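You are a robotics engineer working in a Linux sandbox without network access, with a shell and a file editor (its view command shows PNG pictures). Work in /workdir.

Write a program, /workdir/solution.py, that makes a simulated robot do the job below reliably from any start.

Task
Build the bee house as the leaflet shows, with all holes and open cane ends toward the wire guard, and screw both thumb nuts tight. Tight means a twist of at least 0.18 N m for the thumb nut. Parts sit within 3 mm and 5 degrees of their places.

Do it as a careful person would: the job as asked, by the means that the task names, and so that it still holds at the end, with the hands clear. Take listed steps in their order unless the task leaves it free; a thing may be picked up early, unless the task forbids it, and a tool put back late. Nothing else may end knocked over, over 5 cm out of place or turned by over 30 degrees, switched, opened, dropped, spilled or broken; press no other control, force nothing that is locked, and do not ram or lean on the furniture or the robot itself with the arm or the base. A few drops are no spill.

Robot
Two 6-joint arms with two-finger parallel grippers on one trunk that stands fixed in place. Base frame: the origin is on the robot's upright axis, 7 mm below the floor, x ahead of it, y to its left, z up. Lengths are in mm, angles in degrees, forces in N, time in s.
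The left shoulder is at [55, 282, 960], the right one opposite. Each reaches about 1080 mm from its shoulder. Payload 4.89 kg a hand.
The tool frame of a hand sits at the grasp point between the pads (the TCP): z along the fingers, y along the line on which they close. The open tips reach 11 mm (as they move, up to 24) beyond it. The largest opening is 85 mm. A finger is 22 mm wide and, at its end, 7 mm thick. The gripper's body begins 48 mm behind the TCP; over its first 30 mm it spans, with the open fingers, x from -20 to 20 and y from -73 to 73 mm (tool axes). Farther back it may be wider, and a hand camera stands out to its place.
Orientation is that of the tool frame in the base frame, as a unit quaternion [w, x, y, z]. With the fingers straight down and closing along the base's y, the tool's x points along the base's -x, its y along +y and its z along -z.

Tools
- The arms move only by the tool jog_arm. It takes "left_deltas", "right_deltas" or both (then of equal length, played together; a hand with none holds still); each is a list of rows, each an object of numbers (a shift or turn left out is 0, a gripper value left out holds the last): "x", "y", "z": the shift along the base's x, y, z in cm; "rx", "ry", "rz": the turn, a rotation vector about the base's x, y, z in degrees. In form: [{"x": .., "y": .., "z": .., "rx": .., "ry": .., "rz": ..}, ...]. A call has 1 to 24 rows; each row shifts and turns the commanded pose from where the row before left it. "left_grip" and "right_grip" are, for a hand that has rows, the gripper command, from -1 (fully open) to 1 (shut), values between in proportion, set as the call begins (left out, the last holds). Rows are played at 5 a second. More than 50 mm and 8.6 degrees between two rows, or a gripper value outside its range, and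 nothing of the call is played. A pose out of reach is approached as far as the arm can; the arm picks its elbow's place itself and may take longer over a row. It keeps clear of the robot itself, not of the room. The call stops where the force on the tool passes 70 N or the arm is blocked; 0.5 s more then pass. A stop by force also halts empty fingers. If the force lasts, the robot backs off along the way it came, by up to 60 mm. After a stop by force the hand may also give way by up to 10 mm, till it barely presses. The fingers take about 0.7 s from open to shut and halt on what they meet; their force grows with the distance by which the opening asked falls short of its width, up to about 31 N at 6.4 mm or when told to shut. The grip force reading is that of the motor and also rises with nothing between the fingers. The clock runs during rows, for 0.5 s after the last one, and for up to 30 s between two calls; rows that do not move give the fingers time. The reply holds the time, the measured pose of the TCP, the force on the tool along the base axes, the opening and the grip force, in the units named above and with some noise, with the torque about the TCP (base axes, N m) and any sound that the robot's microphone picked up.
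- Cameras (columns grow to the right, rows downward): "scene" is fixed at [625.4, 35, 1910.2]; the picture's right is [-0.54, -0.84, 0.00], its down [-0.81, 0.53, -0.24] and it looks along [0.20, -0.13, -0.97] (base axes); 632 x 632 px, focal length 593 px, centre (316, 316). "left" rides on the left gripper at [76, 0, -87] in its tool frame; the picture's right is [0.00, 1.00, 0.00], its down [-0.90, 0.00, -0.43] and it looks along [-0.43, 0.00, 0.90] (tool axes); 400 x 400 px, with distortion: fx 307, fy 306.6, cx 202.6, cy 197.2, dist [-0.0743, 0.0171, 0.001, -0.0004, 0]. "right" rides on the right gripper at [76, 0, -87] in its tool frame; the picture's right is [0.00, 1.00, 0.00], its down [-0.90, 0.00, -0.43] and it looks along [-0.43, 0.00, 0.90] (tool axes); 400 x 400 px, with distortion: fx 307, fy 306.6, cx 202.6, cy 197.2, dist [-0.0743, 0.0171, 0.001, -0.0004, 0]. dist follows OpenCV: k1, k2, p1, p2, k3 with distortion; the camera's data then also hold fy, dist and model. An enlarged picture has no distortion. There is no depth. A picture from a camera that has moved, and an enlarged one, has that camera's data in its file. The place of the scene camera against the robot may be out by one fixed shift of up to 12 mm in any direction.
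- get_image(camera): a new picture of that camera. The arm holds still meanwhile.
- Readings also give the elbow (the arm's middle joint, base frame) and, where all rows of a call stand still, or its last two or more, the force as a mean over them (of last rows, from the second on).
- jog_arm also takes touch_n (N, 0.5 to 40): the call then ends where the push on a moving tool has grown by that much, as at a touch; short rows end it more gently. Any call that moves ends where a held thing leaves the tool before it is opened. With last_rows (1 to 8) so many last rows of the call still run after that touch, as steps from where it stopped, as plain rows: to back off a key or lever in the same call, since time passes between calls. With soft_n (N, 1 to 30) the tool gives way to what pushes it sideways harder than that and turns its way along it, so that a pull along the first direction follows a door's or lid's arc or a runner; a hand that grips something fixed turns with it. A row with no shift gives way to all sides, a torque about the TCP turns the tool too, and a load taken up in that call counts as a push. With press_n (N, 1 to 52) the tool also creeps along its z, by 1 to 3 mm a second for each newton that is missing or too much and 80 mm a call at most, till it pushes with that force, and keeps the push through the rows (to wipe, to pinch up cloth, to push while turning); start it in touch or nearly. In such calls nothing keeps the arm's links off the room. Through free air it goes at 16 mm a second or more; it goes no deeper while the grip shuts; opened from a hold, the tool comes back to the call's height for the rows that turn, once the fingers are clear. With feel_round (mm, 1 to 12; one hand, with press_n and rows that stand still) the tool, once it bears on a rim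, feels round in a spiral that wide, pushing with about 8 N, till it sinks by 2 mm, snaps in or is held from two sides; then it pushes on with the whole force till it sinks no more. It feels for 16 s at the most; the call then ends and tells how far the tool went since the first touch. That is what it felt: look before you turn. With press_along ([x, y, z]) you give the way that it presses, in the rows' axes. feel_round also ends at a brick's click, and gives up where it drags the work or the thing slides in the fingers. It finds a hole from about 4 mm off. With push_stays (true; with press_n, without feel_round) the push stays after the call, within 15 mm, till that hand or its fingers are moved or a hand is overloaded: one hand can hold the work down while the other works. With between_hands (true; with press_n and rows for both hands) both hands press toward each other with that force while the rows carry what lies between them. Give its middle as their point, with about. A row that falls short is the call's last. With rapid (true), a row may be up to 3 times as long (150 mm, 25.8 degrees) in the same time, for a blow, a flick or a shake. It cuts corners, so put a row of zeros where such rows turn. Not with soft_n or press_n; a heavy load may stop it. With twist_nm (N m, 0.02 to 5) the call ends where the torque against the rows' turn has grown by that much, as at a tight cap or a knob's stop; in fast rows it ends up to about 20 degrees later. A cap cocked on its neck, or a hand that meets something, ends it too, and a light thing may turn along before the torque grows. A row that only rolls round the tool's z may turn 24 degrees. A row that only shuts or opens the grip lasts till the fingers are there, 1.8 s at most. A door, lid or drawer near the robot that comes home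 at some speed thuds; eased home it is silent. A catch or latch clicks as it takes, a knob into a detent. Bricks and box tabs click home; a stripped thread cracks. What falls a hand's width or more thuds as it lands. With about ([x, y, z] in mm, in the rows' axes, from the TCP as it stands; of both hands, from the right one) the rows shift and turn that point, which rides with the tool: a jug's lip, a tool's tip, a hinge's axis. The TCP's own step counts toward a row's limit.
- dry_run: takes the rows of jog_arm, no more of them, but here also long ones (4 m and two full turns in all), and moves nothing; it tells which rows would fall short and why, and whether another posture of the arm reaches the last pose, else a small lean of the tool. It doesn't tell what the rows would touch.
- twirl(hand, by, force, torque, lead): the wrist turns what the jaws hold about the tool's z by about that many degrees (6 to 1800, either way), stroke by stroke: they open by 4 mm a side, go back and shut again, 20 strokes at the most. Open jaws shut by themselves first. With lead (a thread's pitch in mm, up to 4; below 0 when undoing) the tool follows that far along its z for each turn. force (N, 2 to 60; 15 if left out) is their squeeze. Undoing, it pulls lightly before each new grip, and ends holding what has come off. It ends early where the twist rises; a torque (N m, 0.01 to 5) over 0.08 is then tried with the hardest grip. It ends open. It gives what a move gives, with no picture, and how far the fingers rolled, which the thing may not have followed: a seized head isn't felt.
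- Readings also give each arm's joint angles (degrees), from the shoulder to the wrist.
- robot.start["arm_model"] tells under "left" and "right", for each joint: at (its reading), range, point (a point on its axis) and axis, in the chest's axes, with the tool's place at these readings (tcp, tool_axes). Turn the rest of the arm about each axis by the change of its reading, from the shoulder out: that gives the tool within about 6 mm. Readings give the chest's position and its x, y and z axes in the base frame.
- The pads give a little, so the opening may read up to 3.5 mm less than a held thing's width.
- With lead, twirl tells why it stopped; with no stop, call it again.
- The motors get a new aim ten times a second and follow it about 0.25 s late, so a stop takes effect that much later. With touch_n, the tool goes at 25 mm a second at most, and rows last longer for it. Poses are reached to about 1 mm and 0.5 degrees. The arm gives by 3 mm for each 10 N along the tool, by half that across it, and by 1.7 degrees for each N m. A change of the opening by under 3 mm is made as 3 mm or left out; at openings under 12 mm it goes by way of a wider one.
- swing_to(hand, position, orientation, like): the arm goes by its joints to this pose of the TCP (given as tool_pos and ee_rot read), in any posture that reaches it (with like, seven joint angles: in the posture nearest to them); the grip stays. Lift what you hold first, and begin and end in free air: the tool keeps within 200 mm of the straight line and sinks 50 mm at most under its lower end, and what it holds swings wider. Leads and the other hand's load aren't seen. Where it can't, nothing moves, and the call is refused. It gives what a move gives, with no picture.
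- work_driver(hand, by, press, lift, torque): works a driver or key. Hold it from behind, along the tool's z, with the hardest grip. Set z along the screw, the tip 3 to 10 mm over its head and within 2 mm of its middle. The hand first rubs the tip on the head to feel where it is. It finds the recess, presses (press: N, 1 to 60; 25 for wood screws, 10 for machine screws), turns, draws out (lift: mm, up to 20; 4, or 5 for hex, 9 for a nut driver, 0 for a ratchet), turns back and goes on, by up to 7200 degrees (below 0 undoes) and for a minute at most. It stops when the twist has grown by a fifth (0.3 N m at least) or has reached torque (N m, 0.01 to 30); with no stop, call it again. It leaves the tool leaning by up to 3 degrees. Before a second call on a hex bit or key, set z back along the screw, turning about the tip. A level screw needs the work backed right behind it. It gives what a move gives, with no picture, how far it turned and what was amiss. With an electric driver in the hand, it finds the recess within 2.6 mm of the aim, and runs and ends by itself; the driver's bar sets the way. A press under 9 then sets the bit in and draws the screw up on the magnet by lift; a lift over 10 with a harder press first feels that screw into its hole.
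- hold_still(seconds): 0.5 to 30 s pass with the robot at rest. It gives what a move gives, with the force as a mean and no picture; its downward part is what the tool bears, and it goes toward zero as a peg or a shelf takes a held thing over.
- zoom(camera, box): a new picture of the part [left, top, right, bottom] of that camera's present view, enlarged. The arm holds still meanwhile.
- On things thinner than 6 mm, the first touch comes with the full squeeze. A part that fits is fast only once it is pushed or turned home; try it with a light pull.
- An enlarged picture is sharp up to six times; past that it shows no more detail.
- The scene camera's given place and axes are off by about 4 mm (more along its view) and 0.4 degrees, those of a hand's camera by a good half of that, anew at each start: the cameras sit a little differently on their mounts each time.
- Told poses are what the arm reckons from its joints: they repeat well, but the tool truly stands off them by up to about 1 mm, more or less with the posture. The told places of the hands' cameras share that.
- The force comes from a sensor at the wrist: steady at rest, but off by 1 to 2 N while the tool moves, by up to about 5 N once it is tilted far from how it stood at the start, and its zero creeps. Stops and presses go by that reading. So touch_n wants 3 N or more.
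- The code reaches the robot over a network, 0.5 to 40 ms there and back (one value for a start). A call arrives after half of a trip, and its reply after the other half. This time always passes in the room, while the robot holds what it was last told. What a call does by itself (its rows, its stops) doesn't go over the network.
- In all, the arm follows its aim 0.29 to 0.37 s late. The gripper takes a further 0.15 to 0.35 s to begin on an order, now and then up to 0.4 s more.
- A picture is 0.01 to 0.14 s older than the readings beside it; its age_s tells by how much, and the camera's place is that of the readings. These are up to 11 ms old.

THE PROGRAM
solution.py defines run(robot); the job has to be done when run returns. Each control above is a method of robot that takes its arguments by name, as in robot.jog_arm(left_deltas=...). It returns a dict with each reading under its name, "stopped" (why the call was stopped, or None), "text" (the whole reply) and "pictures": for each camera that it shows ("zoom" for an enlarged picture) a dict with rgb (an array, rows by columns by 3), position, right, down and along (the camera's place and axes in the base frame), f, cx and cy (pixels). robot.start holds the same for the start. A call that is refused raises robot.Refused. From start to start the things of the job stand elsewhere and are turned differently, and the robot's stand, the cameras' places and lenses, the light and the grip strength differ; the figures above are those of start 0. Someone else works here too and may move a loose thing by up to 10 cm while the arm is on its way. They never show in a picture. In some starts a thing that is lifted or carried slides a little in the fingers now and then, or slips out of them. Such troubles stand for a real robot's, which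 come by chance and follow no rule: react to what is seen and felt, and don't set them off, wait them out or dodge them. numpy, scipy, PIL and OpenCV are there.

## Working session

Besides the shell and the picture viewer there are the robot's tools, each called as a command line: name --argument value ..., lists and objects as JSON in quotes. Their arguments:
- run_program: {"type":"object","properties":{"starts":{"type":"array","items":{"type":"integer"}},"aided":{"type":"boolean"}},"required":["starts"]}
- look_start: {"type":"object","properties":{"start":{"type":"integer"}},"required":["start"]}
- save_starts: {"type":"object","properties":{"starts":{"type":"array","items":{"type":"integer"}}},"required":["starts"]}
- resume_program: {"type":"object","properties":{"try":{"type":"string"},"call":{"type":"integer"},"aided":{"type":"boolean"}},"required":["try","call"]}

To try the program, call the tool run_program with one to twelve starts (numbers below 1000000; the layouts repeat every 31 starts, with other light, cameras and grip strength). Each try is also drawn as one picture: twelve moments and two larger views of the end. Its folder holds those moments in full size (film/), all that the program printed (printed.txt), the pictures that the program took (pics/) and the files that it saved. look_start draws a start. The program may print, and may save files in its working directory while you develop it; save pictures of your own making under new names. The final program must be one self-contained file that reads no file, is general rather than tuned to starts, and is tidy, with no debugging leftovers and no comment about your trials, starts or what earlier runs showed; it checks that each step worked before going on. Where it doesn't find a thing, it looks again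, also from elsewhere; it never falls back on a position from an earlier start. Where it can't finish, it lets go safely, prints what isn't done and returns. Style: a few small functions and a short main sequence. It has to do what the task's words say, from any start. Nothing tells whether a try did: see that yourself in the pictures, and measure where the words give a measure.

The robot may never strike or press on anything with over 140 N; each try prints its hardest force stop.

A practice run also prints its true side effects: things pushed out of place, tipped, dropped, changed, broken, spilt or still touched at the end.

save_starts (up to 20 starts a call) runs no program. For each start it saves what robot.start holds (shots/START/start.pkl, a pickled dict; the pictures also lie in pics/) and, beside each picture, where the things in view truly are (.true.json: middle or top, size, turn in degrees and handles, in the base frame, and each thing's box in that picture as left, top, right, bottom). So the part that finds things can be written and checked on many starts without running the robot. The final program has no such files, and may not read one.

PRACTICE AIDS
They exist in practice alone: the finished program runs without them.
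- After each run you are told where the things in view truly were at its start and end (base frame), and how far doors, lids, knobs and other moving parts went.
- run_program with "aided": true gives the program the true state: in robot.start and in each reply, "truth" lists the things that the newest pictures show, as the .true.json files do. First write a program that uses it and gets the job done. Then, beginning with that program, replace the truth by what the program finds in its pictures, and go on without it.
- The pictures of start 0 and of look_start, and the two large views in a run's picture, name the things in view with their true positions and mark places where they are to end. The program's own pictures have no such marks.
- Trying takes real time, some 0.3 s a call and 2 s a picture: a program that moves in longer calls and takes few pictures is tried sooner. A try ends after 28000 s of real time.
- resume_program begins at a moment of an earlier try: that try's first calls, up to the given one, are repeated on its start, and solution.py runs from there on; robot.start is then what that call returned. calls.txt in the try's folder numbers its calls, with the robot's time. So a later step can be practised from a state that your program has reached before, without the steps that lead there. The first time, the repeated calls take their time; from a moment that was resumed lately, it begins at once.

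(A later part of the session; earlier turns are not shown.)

```bash
cd /workdir && cat src/70_skills.py src/80_main.py
```

```text
# -------------------------------------------------------------------------------------- skills

AT_REST = np.array([3, 3, 0.5, 0.1, 0.1, 2])
WIDE = ("tray", "roof")  # once in the hand, these hide the house
FILLERS = ("block", "cane")
THREAD = 6.6  # how far over its seat a nut meets the thread
TIGHT = 0.21  # N m, with room to spare over the 0.18 asked for
NUDGES = [(0, 0, 0), (0, 0, 0), (0, 1.1, 0), (0, -1.1, 0), (0, 0, 0.7), (0, 0, -0.7), (1.2, 0, 0), (-1.2, 0, 0),
          (0, 2.1, 0), (0, -2.1, 0)]  # x, y and turn by which a seat is felt for, one after the other


def recheck(views, part, firm, loose, poses, shifts):
    """Fit a part firmly where it should be, or loosely elsewhere if that is clearly better.  Returns the merit."""
    merit, T = refined(views, [part], part.T, firm, CLOSE)
    other = best_guess(views, [part], guesses(views, [part], poses, shifts, 2.5), loose, FINE) if merit < 0.85 else 0
    note('recheck', part.name, round(merit, 2), round(other, 2), step_between(np.eye(4), inv(T) @ part.T))
    if other < merit + 0.12:
        part.T = T
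    return max(merit, other)


def confirm(views, things, least=FOUND):
    """Correct the pose of things at rest by the views.  A tray or cane must not fit better the other way round."""
    first, before = things[0], things[0].T
    if first.kind in ("tray", "cane"):
        least = max(least, *(refined(views, things, T, AT_REST)[0] for T in before @ first.doubles[1:]))
    merit, _ = refined(views, things, before, AT_REST)
    note('confirm', first.name, round(merit, 2), step_between(before, first.T), round(least, 2))
    if merit < least:
        put(things, before)
        raise Trouble(f"the {first.name} is not where it was")


def reach_for(bench, thing, arm, grasp, T):
    """Look at the thing once more from just above the tool pose, then bring the fingers down beside it."""
    G, obstacles = inv(thing.T) @ T, bench.obstacles(thing)
    grasp.cost += 1  # another attempt will sooner try another hold
    opening = next((w for w in grasp.opening + np.array([10, 6, 3]) if thing.kind not in ("floor", "tray")
                    and bench.room(arm, T, w, obstacles, far=1) >= 1), grasp.opening)
    bench.park(arm)
    bench.travel(arm, short_of(T, PICK_RISE), opening)
    confirm([bench.look(arm.camera, corners_of([thing]))], bench.lot(thing))
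    arm.settle(short_of(thing.T @ G, 24))
    if arm.lower(24, way=(T - short_of(T, 1))[:3, 3]) > 2:
        raise Trouble(f"the fingers met something at the {thing.name}")


def pinch(arm, thing, grasp):
    arm.grip(0)
    note('gripped', arm.width, arm.force, arm.torque)
    if not -4 < arm.width - grasp.width < 2:
        raise Trouble(f"the fingers missed the {thing.name}")


def pick(bench, part, arm, grasp, T):
    part.T = T @ inv(grasp.G)
    reach_for(bench, part, arm, grasp, T)
    pinch(arm, part, grasp)
    error = step_between(np.eye(4), inv(part.T @ grasp.G) @ arm.T) * [1, 0, 1, 0, 1, 0]  # the jaws centre the part
    arm.held, arm.grasp, part.holder, part.source = part, grasp.G @ moved(np.eye(4), error), None, part.T
    arm.rise(PICK_RISE)


def set_down(bench, arm, spot):
    bench.travel(arm, arm.drawn_in(shift(z=PICK_RISE) @ spot @ arm.grasp))
    arm.settle(shift(z=30) @ spot @ arm.grasp)
    arm.lower(33, 4)
    arm.let_go(arm.width + 14, PICK_RISE)


def slide(bench, thing, arm, step):
    """Slide a thing over the table with the fingers that are at it, and see where it ends."""
    path = line(thing.T, moved(thing.T, step), 6)
    arm.move([T @ inv(thing.T) @ arm.T for T in path])
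    put(bench.lot(thing), path[-1])
    arm.let_go(0, PICK_RISE)
    locate(bench, thing)


def drag(bench, part):
    """Drag a part under the finger tips.  They go in small circles meanwhile, so that it turns with them."""
    if part.holder or part.kind == "panel" and abs(part.T[2, 1]) < 0.2:  # its holder would come along, or it would fall
        raise Trouble(f"the {part.name} is out of reach")
    if part.kind == "panel":
        bench.edge = find_table_edge(bench)
    step, arm, grasp, T = dragging_way(bench, part)
    reach_for(bench, part, arm, grasp, T)
    count = 8 * int(1 + max(norm(step[:2]) / 60, abs(step[5]) / 12))
    radius = 8 * (step[5] != 0)
    path = [shift(*(radius * (UPRIGHT - turn(z=45 * k))[:2, 0])) @ moved(part.T, step * k / count)
            for k in range(1, count + 1)]
    G = inv(part.T) @ arm.aim
    arm.rub([T @ G for T in path])
    part.T = moved(part.T, step_between(part.T, arm.T @ inv(G)) * [1, 1, 0, 0, 0, 1])
    locate(bench, part)


def place_floor(bench, floor):
    """Choose the house's front, and slide the floor if some seat is out of reach otherwise."""
    step, pose, arm, grasp, T = floor_way(bench)
    floor.T = moved(pose, -step)
    if arm:
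        reach_for(bench, floor, arm, grasp, T)
        pinch(arm, floor, grasp)
        slide(bench, floor, arm, step)


def bring_near(bench, part):
    """Move a part that no hand can take straight to its seat."""
    if all(seat_strain(arm, part, g, bench.floor.T) == np.inf for arm in bench.arms for g in seat_grasps(bench, part)):
        raise Trouble(f"the place of the {part.name} is out of reach")
    for rest, *legs in relays(bench, part):
        if legs[0] and (relay := relay_way(bench, part, rest, legs)):
            arm, grasp, spot = relay
            pick(bench, part, arm, grasp, legs[0][arm, grasp][1])
            return set_down(bench, arm, spot)
    if part.kind == "roof":
        step, arm, hook, T = hook_way(bench, part)
        reach_for(bench, part, arm, hook, T)
        slide(bench, part, arm, step)
    else:
        drag(bench, part)


def hides_house(bench, part):
    return part.kind in WIDE and norm((part.middle - bench.floor.middle)[:2]) < 60


def fetch(bench, part):
    """Pick up the part in a hold with which it can be seated.  Returns the arm."""
    for _ in range(5):
        if way := direct_way(bench, part):
            like, arm, grasp, T = way
            like.T, part.T = part.T, like.T
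            if part.kind in WIDE and not hides_house(bench, part):
                bench.park(arm)
                bench.travel(arm, shift(z=entry_height(part) + HOVER) @ seat_of(bench, part) @ grasp.G, 85)
                confirm([bench.look(arm.camera, corners_of(bench.house))], bench.house)
            pick(bench, part, arm, grasp, T)
            return arm
        bring_near(bench, part)
    raise Trouble(f"the {part.name} stays out of reach")


def side_view(bench, part):
    """A free hand's view of the house and of a panel or cane, whose tilt the hand that brings it can hardly see."""
    def broadside(sight):
        x, y, _ = abs(sight @ part.T[:3, :3])
        return 9 * min(0.75, y) if part.kind == "panel" else 9 * min(0.75, x) - 4 * y

    view = bench.view_from_hand([part, *bench.house], [arm for arm in bench.arms if not arm.held], broadside, 15)
    bench.park()
    view.camera = copy(view.camera)
    fit(product([view], bench.house), [([view.camera], None, np.repeat([2, 0.1], 3))], COARSE)
    return view


def slips(arm):
    """The ways in which a part may have slipped between the pads: (firm spread, loose spread, poses, shifts)."""
    across, pad_plane = abs(arm.grasp[:3, 1]), np.array([unit(np.cross(arm.T[:3, 1], UP)), 0 * UP, UP])
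    return (np.r_[0.15 + 0.4 * (1 - across), 0.3, 0.3, 0.3], np.r_[0.15 + 3 * (1 - across), 0.3 + 4 * across],
            [arm.T @ shift(z=15) @ turn(y=swing) @ shift(z=-15) @ inv(arm.grasp) for swing in range(-40, 41, 2)],
            grid(np.linspace(-7.5, 7.5, 15), [0], range(-26, 9)) @ pad_plane)


def measure_in_hand(bench, arm):
    """See how the part sits in the fingers.  Returns the hand's view."""
    part, expected, merit = arm.held, arm.held.T, 0
    view = bench.look(arm.camera, corners_of([part]))
    if views := [] if part.kind == "panel" else [view]:
        merit = recheck(views, part, *slips(arm))
    if not views or part.kind == "cane" and norm(step_between(expected, part.T)) > 2:
        part.T = expected
        merit = recheck([*views, side_view(bench, part)], part, *slips(arm))
    arm.grasp = inv(part.T) @ arm.T
    if merit < FOUND:
        raise Trouble(f"the {part.name} does not sit right in the fingers")
    return view


def seat_of(bench, part):
    """Where the part belongs; a filler goes by its tray, and a nut by the roof."""
    if part.kind not in (*FILLERS, "nut"):
        return bench.floor.T @ part.seat
    base = [other for other in bench.parts[:bench.parts.index(part)] if other.kind in WIDE][-1]
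    return base.T @ inv(base.seat) @ part.seat


def lower_in(bench, arm, seat):
    """Lower the held part straight onto its seat.  Returns whether it got there."""
    part = arm.held
    entry, rest = entry_height(part) + 4, THREAD * (part.kind == "nut")
    arm.settle(shift(z=entry) @ seat @ arm.grasp)
    if arm.lower(entry - rest + 2, 7) > 4:
        return False
    if part.kind in FILLERS:  # an end that catches on something swings up in the fingers
        measure_in_hand(bench, arm)
        note('level?', round(np.degrees(part.T[2, 1]), 1))
        return abs(part.T[2, 1]) < 0.05
    return True


def tip_in(bench, arm, seat):
    """Dip one corner of the held panel into its slot and slide it to the end; let go, the rest follows."""
    def pose(side, height):
        return seat @ shift(side * (PANEL_END - 7), 0, height) @ turn(y=5 * side) @ shift(-side * PANEL_END) @ arm.grasp

    def ease(side):
        room = bench.room(arm, pose(side, 7), arm.width, bench.obstacles(*bench.house))
        inside = bench.room(arm, pose(side, 7), 13, bench.house, far=2)
        return min(room, 10 * inside, arm.spare_reach(pose(side, entry))) - side * arm.grasp[0, 3] / 50

    entry = entry_height(arm.held) + 6
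    side = max(SIDES, key=ease)
    arm.move(line(arm.aim, pose(side, entry), 20))
    if arm.lower(entry - 18, 7) > 2:
        return False
    arm.settle(pose(side, 18))
    unloaded = arm.torque
    arm.lower(11, 7)
    note('dipped', side, arm.torque - unloaded)
    if norm(arm.torque - unloaded) > 0.13:
        return False
    arm.jog(line(arm.aim, shift(*10.5 * side * seat[:3, 0]) @ arm.aim, 2))
    note('slid', arm.torque - unloaded, arm.force)
    return True


def insert(bench, arm):
    """Bring the held part over its seat and put it in by feel."""
    part = arm.held
    over = shift(z=entry_height(part) + HOVER + 15)
    bench.travel(arm, arm.drawn_in(over @ seat_of(bench, part) @ arm.grasp))
    for x, y, yaw in NUDGES:
        view = measure_in_hand(bench, arm)
        if part.kind not in WIDE:
            least = FOUND / 2 if part.kind == "panel" else FOUND  # a panel leaves little of the house to be seen
            confirm([view, bench.look(arm.camera, corners_of(bench.house))], bench.house, least)
        seat = seat_of(bench, part) @ shift(x, y) @ turn(z=yaw)
        T = shift(z=PANEL_DROP * (part.kind == "panel")) @ seat @ arm.grasp
        if (arm.spare_reach(shift(z=entry_height(part)) @ T) < -5
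                or bench.room(arm, T, arm.width, bench.obstacles(), far=0.1) < -1.5):
            raise Trouble(f"the {part.name} has shifted too far in the fingers")
        if (tip_in if part.kind == "panel" else lower_in)(bench, arm, seat):
            return
        note('BLOCKED', part.name, x, y, yaw, step_between(seat_of(bench, part), part.T))
        arm.rise((over @ seat @ arm.grasp)[2, 3] - arm.T[2, 3])
    raise Trouble(f"the {part.name} does not go into its place")


def feel_top(arm, panel):
    """Take the height of the panel under the hand by touching it with shut fingers."""
    def tips():
        return corners_of(arm.bodies()[:1])[:, 2].min()

    arm.grip(0)
    arm.lower(tips() - panel.T[2, 3] - PANEL_TOP + 5)
    panel.T = shift(z=tips() - PANEL_TOP - panel.T[2, 3]) @ panel.T
    arm.rise(PICK_RISE)


def look_at_seat(bench, arm, part):
    """See how the part under the hand has come to rest; a filler might be shifted, tilted or the wrong way round."""
    views = [bench.look(arm.camera, corners_of(things)) for things in ([part], bench.house)]
    if part.kind != "roof":
        refined(views, bench.house + [part], bench.floor.T, AT_REST)
    if part.kind not in FILLERS:
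        refined(views, [part], part.T, AT_REST / 6, CLOSE)
        return
    views = [views[0], side_view(bench, part)] if part.kind == "cane" else views[:1]
    poses = [part.T @ shift(z=0.8 * abs(tilt)) @ turn(x=tilt) @ way for tilt in (-5.4, 0, 5.4) for way in part.doubles]
    if recheck(views, part, AT_REST / 6, AT_REST, poses, np.outer(np.arange(-9, 10), part.T[:3, 1])) < FOUND:
        raise Trouble(f"the {part.name} is not seen in its place")


def is_seated(bench, part):
    error = min((step_between(part.seat, inv(bench.floor.T) @ T) for T in part.T @ part.twins), key=norm)
    if part.kind == "nut":
        error = np.r_[error[:2] / 2, error[2] - np.clip(error[2], 0, THREAD), error[3:5] / 2, 0]
    note('seated?', part.name, error)
    return norm(error[:3]) < (3.8 if part.kind == "panel" else 2.5) and norm(error[3:]) < 3.5


def install(bench, part):
    """Put a part in its place, unless it is there already."""
    if not is_seated(bench, part):
        arm = fetch(bench, part)
        insert(bench, arm)
        arm.let_go(max(13, arm.width + 5), max(PICK_RISE, entry_height(part) * (part.kind == "tray")))
        part.T = shift(z=THREAD * (part.kind == "nut")) @ seat_of(bench, part)
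        if part.kind == "panel":
            feel_top(arm, part)
        else:
            look_at_seat(bench, arm, part)
        if not is_seated(bench, part):
            raise Trouble(f"the {part.name} does not sit right")
    part.holder = bench.floor


def stroke(arm, nut, grasp):
    """Turn the nut by one swing of the hand, and follow it down.  Returns whether it stood against the full twist."""
    def twist():
        return (arm.torque + np.cross(arm.T[:3, 3] - nut.T[:3, 3], arm.force) / 1000)[2]

    def swing():
        return bearing((inv(nut.T) @ arm.aim @ inv(grasp.G))[:3, 0])

    def arc(end):
        return [nut.T @ turn(z=yaw) @ grasp.G for yaw in np.linspace(swing(), end, 2 + int(abs(end - swing()) / 6))[1:]]

    arm.move(arc(NUT_STROKE / 2))
    pinch(arm, nut, grasp)
    if stopped := arm.jog(arc(-NUT_STROKE / 2), twist_nm=TIGHT + 0.05):
        note('stopped', round(swing()), round(twist(), 2))
        arm.jog(arc(max(swing() - 16, -NUT_STROKE / 2)))  # a stop lets the hand spring back
    loaded, load = twist(), arm.force
    arm.grip(grasp.width + 10)
    note('stroke', round(swing()), round(loaded - twist(), 2), load - arm.force, nut.T[:3, 3])
    nut.T = shift(*0.05 * (load - arm.force)[:2], (swing() - NUT_STROKE / 2) / 360) @ nut.T
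    return loaded - twist() > (0.4 * TIGHT if stopped else TIGHT)


def tighten(bench, nut):
    """Screw a nut down its rod till it has stood against the full twist three times."""
    if norm(step_between(seat_of(bench, nut), nut.T)[:3]) > 15:  # it has come off
        install(bench, nut)
    arm, grasp = turning_way(bench, nut)
    nut.T, nut.holder = shift(*nut.T[:3, 3]) @ turn(z=bearing(bench.floor.T[:3, 0])), bench.floor
    reach_for(bench, nut, arm, grasp, nut.T @ grasp.G)
    tight = 0
    for _ in range(50):
        stood = stroke(arm, nut, grasp)
        gap = nut.T[2, 3] - seat_of(bench, nut)[2, 3]
        nut.T = shift(z=max(0, -gap)) @ nut.T
        tight += stood and gap < 1.5
        if tight == 3:
            return arm.rise(PICK_RISE)
    raise Trouble("the thumb nut does not get tight")


# ------------------------------------------------------------------------------------- the job

def empty_hands(bench):
    """Put down what a hand holds, and lift the hands off whatever they are at."""
    for arm in bench.arms:
        if arm.held:
            relay = relay_way(bench, arm.held, rest_of(arm.held), [{(arm, Grasp(arm.grasp, arm.width)): (0, arm.T)}])
            set_down(bench, arm, relay[2] if relay else arm.held.source)
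        elif not arm.at_home:
            with suppress(Trouble):  # at the end of its reach, the arm may not get all the way
                arm.let_go(0, PICK_RISE)


def recover(bench, thing):
    """Free the hands and find out anew where the house, the thing's holder and the thing are."""
    empty_hands(bench)
    site, doubted, thing.holder = bench.floor.middle, [bench.floor, thing.holder or bench.floor, thing], None
    if thing.kind in LARGE and bench.off_table(thing) > 20:  # it may have come down on the house
        doubted.reverse()
    for other in dict.fromkeys(doubted):
        if other is thing or not hides_house(bench, thing):
            locate(bench, other)
    if thing is bench.parts[0] and norm(bench.floor.middle - site) > 10 and not is_seated(bench, thing):
        place_floor(bench, bench.floor)


def persist(bench, step, thing):
    """Do a step, and start it over where it goes wrong."""
    for attempt in range(6):
        try:
            if attempt:
                recover(bench, thing)
            return step(bench, thing)
        except Trouble as trouble:
            print(f"At the {thing.name}: {trouble}.")
            note('TROUBLE', thing.name, trouble, thing.middle)
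    raise Trouble(f"every attempt at the {thing.name} failed")


def give_up(bench, reason, steps):
    """Tell what is left undone, and let go safely."""
    print(f"Stopping, as {reason}. Not done:", ", ".join(f"{step.__name__} {thing.name}" for step, thing in steps))
    with suppress(Exception):
        empty_hands(bench)
        bench.park()


def run(robot):
    bench = Bench(robot)
    nuts = 2 * bench.of_kind("nut")  # twice round, as tightening one may ease the other
    steps = [(place_floor, bench.floor), *product([install], bench.parts), *product([tighten], nuts)]
    try:
        survey(bench)
        while steps:
            persist(bench, *steps[0])
            steps.pop(0)
        bench.park()
        print("The bee house is built and both thumb nuts are tight.")
    except Exception as trouble:
        give_up(bench, trouble, steps)
```

```bash
cd /workdir && cat src/60_plan.py; diff -r tmp/src_034 src | head -300
```

```text
# ------------------------------------------------------------------------------------ planning

PICK_RISE, HOVER = 45.0, 14.0  # how far a part is lifted from its rest, and held over the house
PANEL_DROP = 15.0  # how far over its seat a panel is let go, as the fingers have no room lower down
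OVERHANG = 31.0  # how far a flat panel has to stand over the table's edge to be gripped
NUT_STROKE, EASY_REACH, RELAY_COST = 72.0, 720.0, 10.0


class Grasp:
    """A tool pose G in a part's frame, the part's width there and how awkward the hold is."""

    def __init__(self, G, width, cost=0.0):
        self.G, self.width, self.opening, self.cost = G, width, max(13, width + 4), cost


def grasp_at(tips, facing, lean, width, cost):
    """The grasp with the fingers' lowest corners beside tips, leaning about the line they close on."""
    corner = 11 * np.sin(np.radians(lean))
    G = shift(*tips) @ turn(z=facing) @ DOWN @ shift(corner, 0, -abs(corner)) @ turn(y=lean) @ shift(z=-tip_of(width))
    return Grasp(G, width, cost + (lean / 25) ** 2)


def pinches(part):
    """Where the finger tips may go: (place, bearing of the pads' faces, width, cost)."""
    top = part.shape.high[2]
    if part.kind == "tray":
        return [((s * ROD_X, y, max(10, top - 22)), 90, 22, abs(y) / 30) for s in SIDES for y in range(-36, 37, 12)]
    if part.kind == "block":
        return [((0, y, 11), 90, 52, abs(y) / 25) for y in range(-30, 31, 10)]
    if part.kind == "cane":
        return [((0, y, -0.75 * top), 90, 2 * top, abs(y) / 25) for y in range(-27, 28, 9)]
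    if part.kind == "panel":
        return [((x, 0, top - 18), 0, 9, abs(x) / 20) for x in range(-50, 51, 25)]
    if part.kind == "roof":
        return [((x, 0, 29.5), 0, 30, (x / 22) ** 2) for x in range(-45, 46, 15)]
    if part.kind == "nut":
        return [((0, 0, 3.5), facing, 27.7, 0) for facing in range(0, 180, 15)]
    return [((x, s * 69.2, FLOOR_TOP - 6), 0, 11.6, abs(x) / 80) for s in SIDES for x in range(-70, 71, 35)]


def tipping_grasps(part, rest, other):
    """Slanting grasps in which a quarter turn of the hand takes a small part from one rest to the other."""
    half, downs = (part.shape.high - part.shape.low) / 2, -rest[2, :3] - other[2, :3]
    closing = np.cross(rest[2, :3], other[2, :3])
    tips, width = part.shape.middle + downs * np.minimum(30 - half, half - 9), 2 * half @ abs(closing)
    return [Grasp(pointing(tips, tips + downs, side * closing) @ turn(y=lean) @ shift(z=-tip_of(width)), width, 4)
            for side in SIDES for lean in (-10, 0, 10) if 1 < width < 70]


@lru_cache(None)
def grasps_of(part):
    grasps = [grasp_at(tips, facing + flip, lean, width, cost)
              for (tips, facing, width, cost), flip, lean in product(pinches(part), (0, 180), range(-48, 49, 12))]
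    if part.kind == "floor":  # one finger goes into a slot
        return grasps
    itself = body(part.shape, np.eye(4))
    return [g for g in grasps if gap_between(body(hand_shape(round(g.opening)), g.G), itself, 1) >= 1]


def entry_height(part):
    """How far above its seat a part is clear of what it has to go over or between."""
    if part.kind in ("tray", "roof", "nut"):
        return ROD_TOP - part.seat[2, 3]
    return {"block": 36, "cane": 24, "panel": 112}[part.kind]


@lru_cache(None)
def seat_grasps(bench, part):
    """The grasps that leave the fingers room in the house, each with its cost there."""
    house = [body(other.shape, other.seat) for other in bench.parts[:bench.parts.index(part)]]
    rods, seat, costs = body(bench.floor.shape, np.eye(4)), shift(z=PANEL_DROP * (part.kind == "panel")) @ part.seat, {}
    for grasp in grasps_of(part):
        hand = body(hand_shape(round(grasp.opening)), seat @ grasp.G)
        to_rods = gap_between(rods, hand, 8)
        if to_rods > 3 and clearance([hand], house, 0.2) >= 0.2:
            costs[grasp] = (8 - to_rods) / 3
    return costs


def cheapest(costs):
    """The indices of the finite costs, from the lowest up."""
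    return np.argsort(costs)[:np.isfinite(costs).sum()]


def strain(arm, poses, rise):
    """The cost of taking tool poses and rising from them; infinite where the arm can't."""
    spare = np.minimum(arm.spare_reach(poses), arm.spare_reach(shift(z=rise) @ poses))
    return np.where(spare > 0, 12 / (6 + abs(spare)) + (arm.spin_of(poses) / 160) ** 2, np.inf)


def seat_strain(arm, part, grasp, floors):
    """The cost of seating a part with a grasp, for poses of the floor."""
    return strain(arm, floors @ (part.seat @ grasp.G), entry_height(part) + HOVER)


def turning_strain(arm, nut, grasp, floors):
    """The cost of screwing a nut down with a grasp, for poses of the floor."""
    swung = [Grasp(turn(z=s * NUT_STROKE / 2) @ grasp.G, grasp.width) for s in (-1, 0, 1)]
    return np.max([seat_strain(arm, nut, g, floors) for g in swung], axis=0)


def holds(bench, thing, grasps):
    """The ways to take hold of a thing where it rests, as {(arm, grasp): (cost, tool pose)}."""
    obstacles, found = bench.obstacles(thing), {}
    poses = thing.T @ np.array(thing.twins) @ np.reshape([grasp.G for grasp in grasps], (-1, 1, 4, 4))
    for arm in bench.arms:
        for grasp, options, costs in zip(grasps, poses, strain(arm, poses, PICK_RISE)):
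            for k in cheapest(costs):
                T = options[k]
                approach = [short_of(T, gap) for gap in (0, 22, PICK_RISE)]
                rooms = (bench.room(arm, pose, grasp.opening, obstacles, far=1.2) for pose in approach)
                if ((room := next(rooms)) > 0.2 and min(rooms) > 0.2
                        and (not is_askew(T) or bench.route(arm, arm.home, short_of(T, 2 * PICK_RISE), 85, obstacles))):
                    found[arm, grasp] = costs[k] + grasp.cost + 3 * (1.2 - room), T
                    break
    return found


def direct_way(bench, part):
    """The best way to take the part or its like straight to its seat: (like, arm, grasp, tool pose)."""
    ways, in_house = [], seat_grasps(bench, part)
    for like in bench.parts[bench.parts.index(part):]:
        if like is part or like.name == part.name and like.holder is part.holder is bench.rack:
            ways += [(cost + in_house[grasp] + seat_strain(arm, part, grasp, bench.floor.T), like, arm, grasp, T)
                     for (arm, grasp), (cost, T) in holds(bench, like, in_house).items()]
    for cost, like, arm, grasp, T in sorted(ways, key=lambda way: way[0]):
        seated = bench.floor.T @ part.seat @ grasp.G
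        ends = shift(z=PICK_RISE) @ T, shift(z=entry_height(part) + HOVER) @ seated
        if (cost < np.inf and bench.room(arm, seated, grasp.opening, bench.obstacles(like, *bench.house), far=8) >= 8
                and clearance(arm.bodies(seated)[1:], bench.house, 1) >= 1
                and bench.route(arm, *ends, grasp.width, bench.obstacles(like), (part, grasp.G))):
            note('direct', part.name, arm.name, round(cost, 1), step_between(DOWN, grasp.G))
            return like, arm, grasp, T
    return None


def free_spots(bench, thing, poses, margin):
    """Those poses at which the thing is on the table and clear of everything else."""
    obstacles = bench.obstacles(*bench.lot(thing))
    return np.array([bench.area.distance(placed(T, thing.shape.corners) * [1, 1, 0]).max() < 0.1
                     and clearance([body(thing.shape, T)], obstacles, margin) >= margin for T in poses], bool)


def relay_way(bench, part, rest, legs):
    """Where the part can be put down at rest by a hold of the first leg, and taken by one of the second.

    A leg is {(arm, grasp): (cost, tool pose)}.  Returns (arm, grasp, spot), or None."""
    places, obstacles = grid(np.arange(500, 1100, 30), np.arange(-720, 721, 30), [bench.table]), bench.obstacles(part)
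    poses = [shift(*place) @ turn(z=47 * k + yaw) for k, place in enumerate(places) for yaw in (0, 90, 180, 270)]
    poses += [shift(*part.middle[:2], bench.table) @ shift(*offset) @ turn(z=bearing(part.T[:3, 0]) + 180)
              for offset in grid((-15, 0, 15), (-15, 0, 15))]
    poses = (poses @ rest)[free_spots(bench, part, poses @ rest, 12)]
    costs = [np.reshape([cost + strain(arm, poses @ grasp.G, PICK_RISE) for (arm, grasp), (cost, *_) in leg.items()],
                        (len(leg), len(poses))) for leg in legs]
    totals = sum(leg.min(0, initial=np.inf) for leg in costs)
    for k in cheapest(totals):
        chosen = [list(leg)[leg_costs[:, k].argmin()] for leg, leg_costs in zip(legs, costs)]
        over = shift(z=14) @ poses[k]
        if all(bench.room(arm, over @ grasp.G, grasp.opening, obstacles, far=10) >= 10 for arm, grasp in chosen):
            arm, grasp = chosen[0]
            ends = shift(z=PICK_RISE) @ [legs[0][arm, grasp][1], poses[k] @ grasp.G]
            if bench.route(arm, *ends, grasp.width, obstacles, (part, grasp.G)):
                note('relay', part.name, [arm.name for arm, _ in chosen], round(totals[k], 1), step_between(np.eye(4), poses[k]))
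                return arm, grasp, poses[k]
    return None


def rest_of(part):
    """The rest that is nearest to how the part lies now."""
    return min(part.rests, key=lambda rest: norm((part.T @ part.twins - rest)[:, 2, :3], axis=1).min())


def relays(bench, part):
    """The relays that bring a part nearer to being seated, the most useful first: (rest, first holds, next holds)."""
    upright, lying = part.rests[0], rest_of(part)
    seating = {(arm, grasp): [grasp.cost + cost + seat_strain(arm, part, grasp, bench.floor.T)]
               for arm in bench.arms for grasp, cost in seat_grasps(bench, part).items()}
    yield upright, holds(bench, part, grasps_of(part) + tipping_grasps(part, lying, upright)), seating
    for rest in part.rests[1:]:
        if (first := tipping_grasps(part, lying, rest)) and (second := tipping_grasps(part, rest, upright)):
            yield rest, holds(bench, part, first), {hold: [0] for hold in product(bench.arms, second)}


def building_costs(bench, floors):
    """For poses of the floor, what it costs to bring all the parts there."""
    total = 0
    for part in bench.parts:
        pickups = holds(bench, part, seat_grasps(bench, part))
        effort = turning_strain if part.kind == "nut" else seat_strain
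        total += np.min([cost + pickups.get((arm, g), [RELAY_COST + g.cost])[0] + effort(arm, part, g, floors)
                         for arm in bench.arms for g, cost in seat_grasps(bench, part).items()], axis=0)
    return total


def level_steps(xs, ys, yaws):
    return np.array([(x, y, 0, 0, 0, yaw) for x, y, yaw in product(xs, ys, yaws)], float)


def sliding_way(bench, thing, steps, costs, ways):
    """The cheapest of the steps by which one of the holds can slide the thing: (index, arm, grasp)."""
    others = bench.obstacles(*bench.lot(thing))
    least = min(5, clearance([thing], others, 7) - 2)
    for k in cheapest(costs):
        path = [moved(thing.T, part * steps[k]) for part in np.linspace(1, 0.1, 10)]
        if not steps[k].any():
            return k, None, None
        if all(clearance([body(thing.shape, T)], others, 5) >= least for T in path):
            ends = {hold: path @ (inv(thing.T) @ T) for hold, (_, T) in ways.items()}
            totals = {hold: ways[hold][0] + strain(hold[0], end, PICK_RISE).max() for hold, end in ends.items()}
            for arm, grasp in sorted(totals, key=totals.get):
                poses = ends[arm, grasp]
                if (totals[arm, grasp] < np.inf and abs(np.diff(arm.spin_of(poses))).max() < 90
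                        and all(bench.room(arm, T, grasp.opening, others, far=2) >= 2 for T in poses)):
                    return k, arm, grasp
    raise Trouble(f"there is no way to bring the {thing.name} within reach")


def floor_way(bench):
    """Where the floor is best built on, even if it creeps a little meanwhile.

    Returns (its step, its pose with the front chosen, arm, grasp, tool pose)."""
    floor, ways = bench.floor, holds(bench, bench.floor, grasps_of(bench.floor))
    steps = level_steps(range(-88, 12, 11), range(-88, 89, 22), np.arange(-84, 85, 12).repeat(2))
    poses = np.array([moved(floor.T, step) @ turn(z=180 * k) for k, step in enumerate(steps)])
    usable = free_spots(bench, floor, poses, 5) | ~steps.any(1)
    steps, poses = steps[usable], poses[usable]
    size = np.maximum(norm(steps[:, :2], axis=1) / 45, abs(steps[:, 5]) / 25)
    crept = np.array([shift(5, y) @ poses @ turn(z=yaw) for y, yaw in product((-4, 4), (-2.5, 2.5))])
    costs = building_costs(bench, crept).max(0) + 3 * size + 12 * (size > 0) + 40 * (size > 1)
    k, arm, grasp = sliding_way(bench, floor, steps, costs, ways)
    note('floor', steps[k], costs[k])
    return steps[k], poses[k], arm, grasp, arm and ways[arm, grasp][1]


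def hook_way(bench, roof):
    """How open fingers behind its ridge can pull the roof within reach: (its step, arm, grasp, tool pose)."""
    arm = min(bench.arms, key=lambda arm: norm(roof.middle - arm.shoulder))
    far = np.sign((roof.middle - arm.shoulder) @ roof.T[:3, 1])
    hooks = [grasp_at((0, 34 * far, 29), facing, lean, 60, 0) for facing in (90, 270) for lean in range(-42, 43, 6)]
    ways = {(arm, hook): (hook.cost + strain(arm, roof.T @ hook.G, PICK_RISE), roof.T @ hook.G) for hook in hooks
            if bench.room(arm, roof.T @ hook.G, hook.opening, bench.obstacles(), far=0.5) >= 0.5}
    pulls = np.arange(10, 200, 5.0)
    steps = np.outer(pulls, np.r_[-far * roof.T[:3, 1], 0, 0, 0])
    poses = np.array([moved(roof.T, step) for step in steps])
    costs = np.min([g.cost + strain(arm, poses @ g.G, PICK_RISE) for g in grasps_of(roof)], axis=0) + pulls / 50
    k, arm, hook = sliding_way(bench, roof, steps, np.where(free_spots(bench, roof, poses, 5), costs, np.inf), ways)
    note('hook', pulls[k], costs[k], step_between(DOWN, hook.G))
    return steps[k], arm, hook, ways[arm, hook][1]


def press_grasps(part):
    """Holds in which the finger tips bear on top of a part, however it lies."""
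    column = part.middle + np.outer(range(-20, 50), UP)
    within = column[part.shape.distance(placed(inv(part.T), column)) < 1]
    top = max(within, key=lambda point: point[2], default=part.middle)
    width = {"panel": 70, "tray": 36}.get(part.kind, 0)
    grasps = [grasp_at(top, facing, lean, width, 0) for facing in range(0, 360, 30) for lean in range(-48, 49, 16)]
    return [Grasp(inv(part.T) @ g.G, width - 4, g.cost) for g in grasps
            if gap_between(body(hand_shape(width), shift(z=4) @ g.G), part, 1) >= 1]


def overhangs(bench, panel):
    """The steps that leave the top of a flat panel over the table's edge where a hand can take it, and their costs."""
    steps, costs, others = [], [], bench.obstacles(panel)
    hands = [(arm, grasp) for arm in bench.arms for grasp in grasps_of(panel) if grasp.cost < 2.5]
    for y in range(-500, 501, 25):
        T = bench.edge @ shift(PANEL_TOP - OVERHANG, y, bench.table) @ turn(z=-90) @ panel.rests[1]
        easy = sum(strain(arm, T @ grasp.G, PICK_RISE) < np.inf and bench.room(arm, T @ grasp.G, 40, others, far=8) >= 8
                   for arm, grasp in hands)
        if easy and clearance([body(panel.shape, T)], others, 15) >= 15:
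            found = [step_between(panel.T, T @ twin) * [1, 1, 0, 0, 0, 1]
                     for twin in panel.twins if (panel.T @ twin)[2, 1] > 0]
            steps, costs = steps + found, costs + [20 / easy] * len(found)
    return np.reshape(steps, (-1, 6)), np.array(costs)


def dragging_way(bench, part):
    """How fingers that bear on a part can drag it to a better place: (its step, arm, grasp, tool pose)."""
    def size(steps):
        return norm(steps * [1, 1, 0, 0, 0, 2], axis=-1) / 100

    yaws = range(-150, 151, 30) if part.kind == "panel" else [0]
    steps = level_steps(range(-300, 151, 30), range(-360, 361, 30), yaws)
    steps = steps[free_spots(bench, part, [moved(part.T, step) for step in steps], 15) & (size(steps) > 0.4)]
    if part.kind == "panel":
        goals, costs = overhangs(bench, part)
        left = steps[:, None] - goals
        left[..., 5] = wrapped(left[..., 5])
        steps, costs = np.r_[goals, steps], np.r_[costs, (5 + costs + 3 * size(left)).min(1, initial=np.inf)]
    else:
        spans = [norm((part.middle - arm.shoulder + steps[:, :3])[:, :2], axis=1) for arm in bench.arms]
        costs = abs(np.array(spans) - EASY_REACH).min(0) / 30
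    ways = holds(bench, part, press_grasps(part))
    k, arm, grasp = sliding_way(bench, part, steps, costs + size(steps), ways)
    note('drag', part.name, arm.name, steps[k], costs[k])
    return steps[k], arm, grasp, ways[arm, grasp][1]


def turning_way(bench, nut):
    """The best hold for screwing a nut down: (arm, grasp)."""
    costs = {(arm, grasp): grasp.cost + turning_strain(arm, nut, grasp, bench.floor.T)
             for arm in bench.arms for grasp in seat_grasps(bench, nut)}
    for arm, grasp in sorted(costs, key=costs.get):
        poses = bench.floor.T @ nut.seat @ [turn(z=s * NUT_STROKE) for s in np.linspace(-0.5, 0.5, 7)] @ grasp.G
        if all(arm.spare_reach(T) > 0 and bench.room(arm, T, 40, bench.obstacles(nut), far=1) >= 1 for T in poses):
            note('turning', arm.name, costs[arm, grasp], step_between(DOWN, grasp.G))
            return arm, grasp
    raise Trouble("the thumb nut is out of reach")
diff -r tmp/src_034/20_kit.py src/20_kit.py
10a11
> LEANS = [turn(*side * angle * axis) for side, angle, axis in product(SIDES, (36, 54, 72), np.eye(3)[:2])]
36c37
<         self.rests = [shift(z=-placed(T, shape.corners)[:, 2].min()) @ T for T in (UPRIGHT, *rests)]
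---
>         self.rests = [self.grounded(T) for T in (UPRIGHT, *rests)]
38a40,42
>     def grounded(self, T):
>         return shift(z=-placed(T, self.shape.corners)[:, 2].min()) @ T
> 
93c97
<     return Thing(name, "cane", shape, coloured, doubles=[TURNED])
---
>     return Thing(name, "cane", shape, coloured, doubles=[TURNED, shift(y=-6) @ TURNED])
diff -r tmp/src_034/30_vision.py src/30_vision.py
324c324
<     thing, random = things[0], np.random.default_rng(0)
---
>     thing, start, random = things[0], things[0].T, np.random.default_rng(0)
331c331,332
<     return best_guess(views, things, found, ANYHOW)
---
>     merit = best_guess(views, things, found, ANYHOW)
>     return keep_best(things, [(merit, thing.T), refined(views, things, start, ANYHOW, COARSE)])
diff -r tmp/src_034/40_arm.py src/40_arm.py
64,66c64,66
< def is_level(T):
<     """Whether the fingers close one above the other at a tool pose."""
<     return abs(T[2, 1]) > 0.8
---
> def is_askew(T):
>     """Whether one finger is higher than the other at a tool pose."""
>     return abs(T[2, 1]) > 0.12
70,71c70,71
<     """A pose on the way to a hold: over it, or behind it if it is level."""
<     return T @ shift(z=-distance) if is_level(T) else shift(z=distance) @ T
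---
>     """A pose on the way to a hold: over it, or behind it if it is askew."""
>     return T @ shift(z=-distance) if is_askew(T) else shift(z=distance) @ T
124c124
<         easy &= (bend < 177) & (np.cross(span, axis)[..., 2] > 150)
---
>         easy &= (bend < 177) & (np.cross(span, axis)[..., 2] > 150) & (norm(middle[..., :2], axis=-1) > 225)
182c182
<         if is_level(self.aim):
---
>         if is_askew(self.aim):
diff -r tmp/src_034/55_survey.py src/55_survey.py
4a5,7
> LARGE = ("tray", "panel", "roof")
> 
> 
50c53
<         view.ignore([other for other in bench.obstacles(*lot) if spread is ANYHOW])
---
>         view.ignore([other for other in bench.obstacles(*lot) if spread is ANYHOW or other.name == thing.name])
56c59
< def sightings(bench, thing, view, yaw):
---
> def sightings(bench, thing, view, last):
58c61,65
<     lot, loose = bench.lot(thing), thing in bench.parts
---
>     def search(rests, stacked):
>         return [(search_table(view, lot, facing @ rest, bench.table, stacked) - 0.05 * stacked, thing.T)
>                 for rest in rests]
> 
>     lot, facing = bench.lot(thing), turn(z=bearing(last[:3, 0]))
60,62c67,73
<     found = [(search_table(view, lot, turn(z=yaw) @ rest, bench.table, stacked) - 0.05 * stacked, thing.T)
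<              for stacked in {False, loose} for rest in thing.rests]
<     note('FIND', thing.name, view.camera.name, *[f"{m:.2f} {step_between(shift(z=bench.table), T).round().astype(int)}" for m, T in found])
---
>     found = search(thing.rests, False)
>     if thing in bench.parts:
>         found += search(thing.rests, True)
>         found += [refined([view], lot, T, ON_TABLE, COARSE) for T in (last, bench.floor.T @ thing.seat)]
>     if thing.kind in LARGE and max(merit for merit, _ in found) < FOUND:
>         found += search([thing.grounded(lean @ thing.rests[-1]) for lean in LEANS], True)
>     note('FIND', thing.name, view.camera.name, *[f"{m:.2f} {step_between(shift(z=bench.table), T).round().astype(int)}" for m, T in sorted(found, key=lambda g: -g[0])[:4]])
67a79,80
>     while corners_of([thing])[:, 2].min() > bench.table and not bench.supports(thing):  # it has fallen
>         put(bench.lot(thing), shift(z=-2) @ thing.T)
71c84
<         for T in sightings(bench, thing, view, bearing(last[:3, 0])):
---
>         for T in sightings(bench, thing, view, last):
diff -r tmp/src_034/60_plan.py src/60_plan.py
107c107
<     poses = thing.T @ np.array(thing.twins) @ np.array([grasp.G for grasp in grasps])[:, None]
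---
>     poses = thing.T @ np.array(thing.twins) @ np.reshape([grasp.G for grasp in grasps], (-1, 1, 4, 4))
115c115
<                         and (not is_level(T) or bench.route(arm, arm.home, short_of(T, 2 * PICK_RISE), 85, obstacles))):
---
>                         and (not is_askew(T) or bench.route(arm, arm.home, short_of(T, 2 * PICK_RISE), 85, obstacles))):
diff -r tmp/src_034/70_skills.py src/70_skills.py
28c28
<         least = max(least, refined(views, things, before @ first.doubles[1], AT_REST)[0])
---
>         least = max(least, *(refined(views, things, T, AT_REST)[0] for T in before @ first.doubles[1:]))
126a127,130
> def hides_house(bench, part):
>     return part.kind in WIDE and norm((part.middle - bench.floor.middle)[:2]) < 60
> 
> 
133c137
<             if part.kind in WIDE:
---
>             if part.kind in WIDE and not hides_house(bench, part):
diff -r tmp/src_034/80_main.py src/80_main.py
12c12,13
<             arm.let_go(0, PICK_RISE)
---
>             with suppress(Trouble):  # at the end of its reach, the arm may not get all the way
>                 arm.let_go(0, PICK_RISE)
16c17
<     """Free the hands and find out anew where the house, the thing and its holder are."""
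---
>     """Free the hands and find out anew where the house, the thing's holder and the thing are."""
18,22c19,24
<     site, holder, thing.holder = bench.floor.middle, thing.holder, None
<     for other in {bench.floor, holder or bench.floor}:
<         locate(bench, other)
<     if thing in bench.parts:
<         locate(bench, thing)
---
>     site, doubted, thing.holder = bench.floor.middle, [bench.floor, thing.holder or bench.floor, thing], None
>     if thing.kind in LARGE and bench.off_table(thing) > 20:  # it may have come down on the house
>         doubted.reverse()
>     for other in dict.fromkeys(doubted):
>         if other is thing or not hides_house(bench, thing):
>             locate(bench, other)
```

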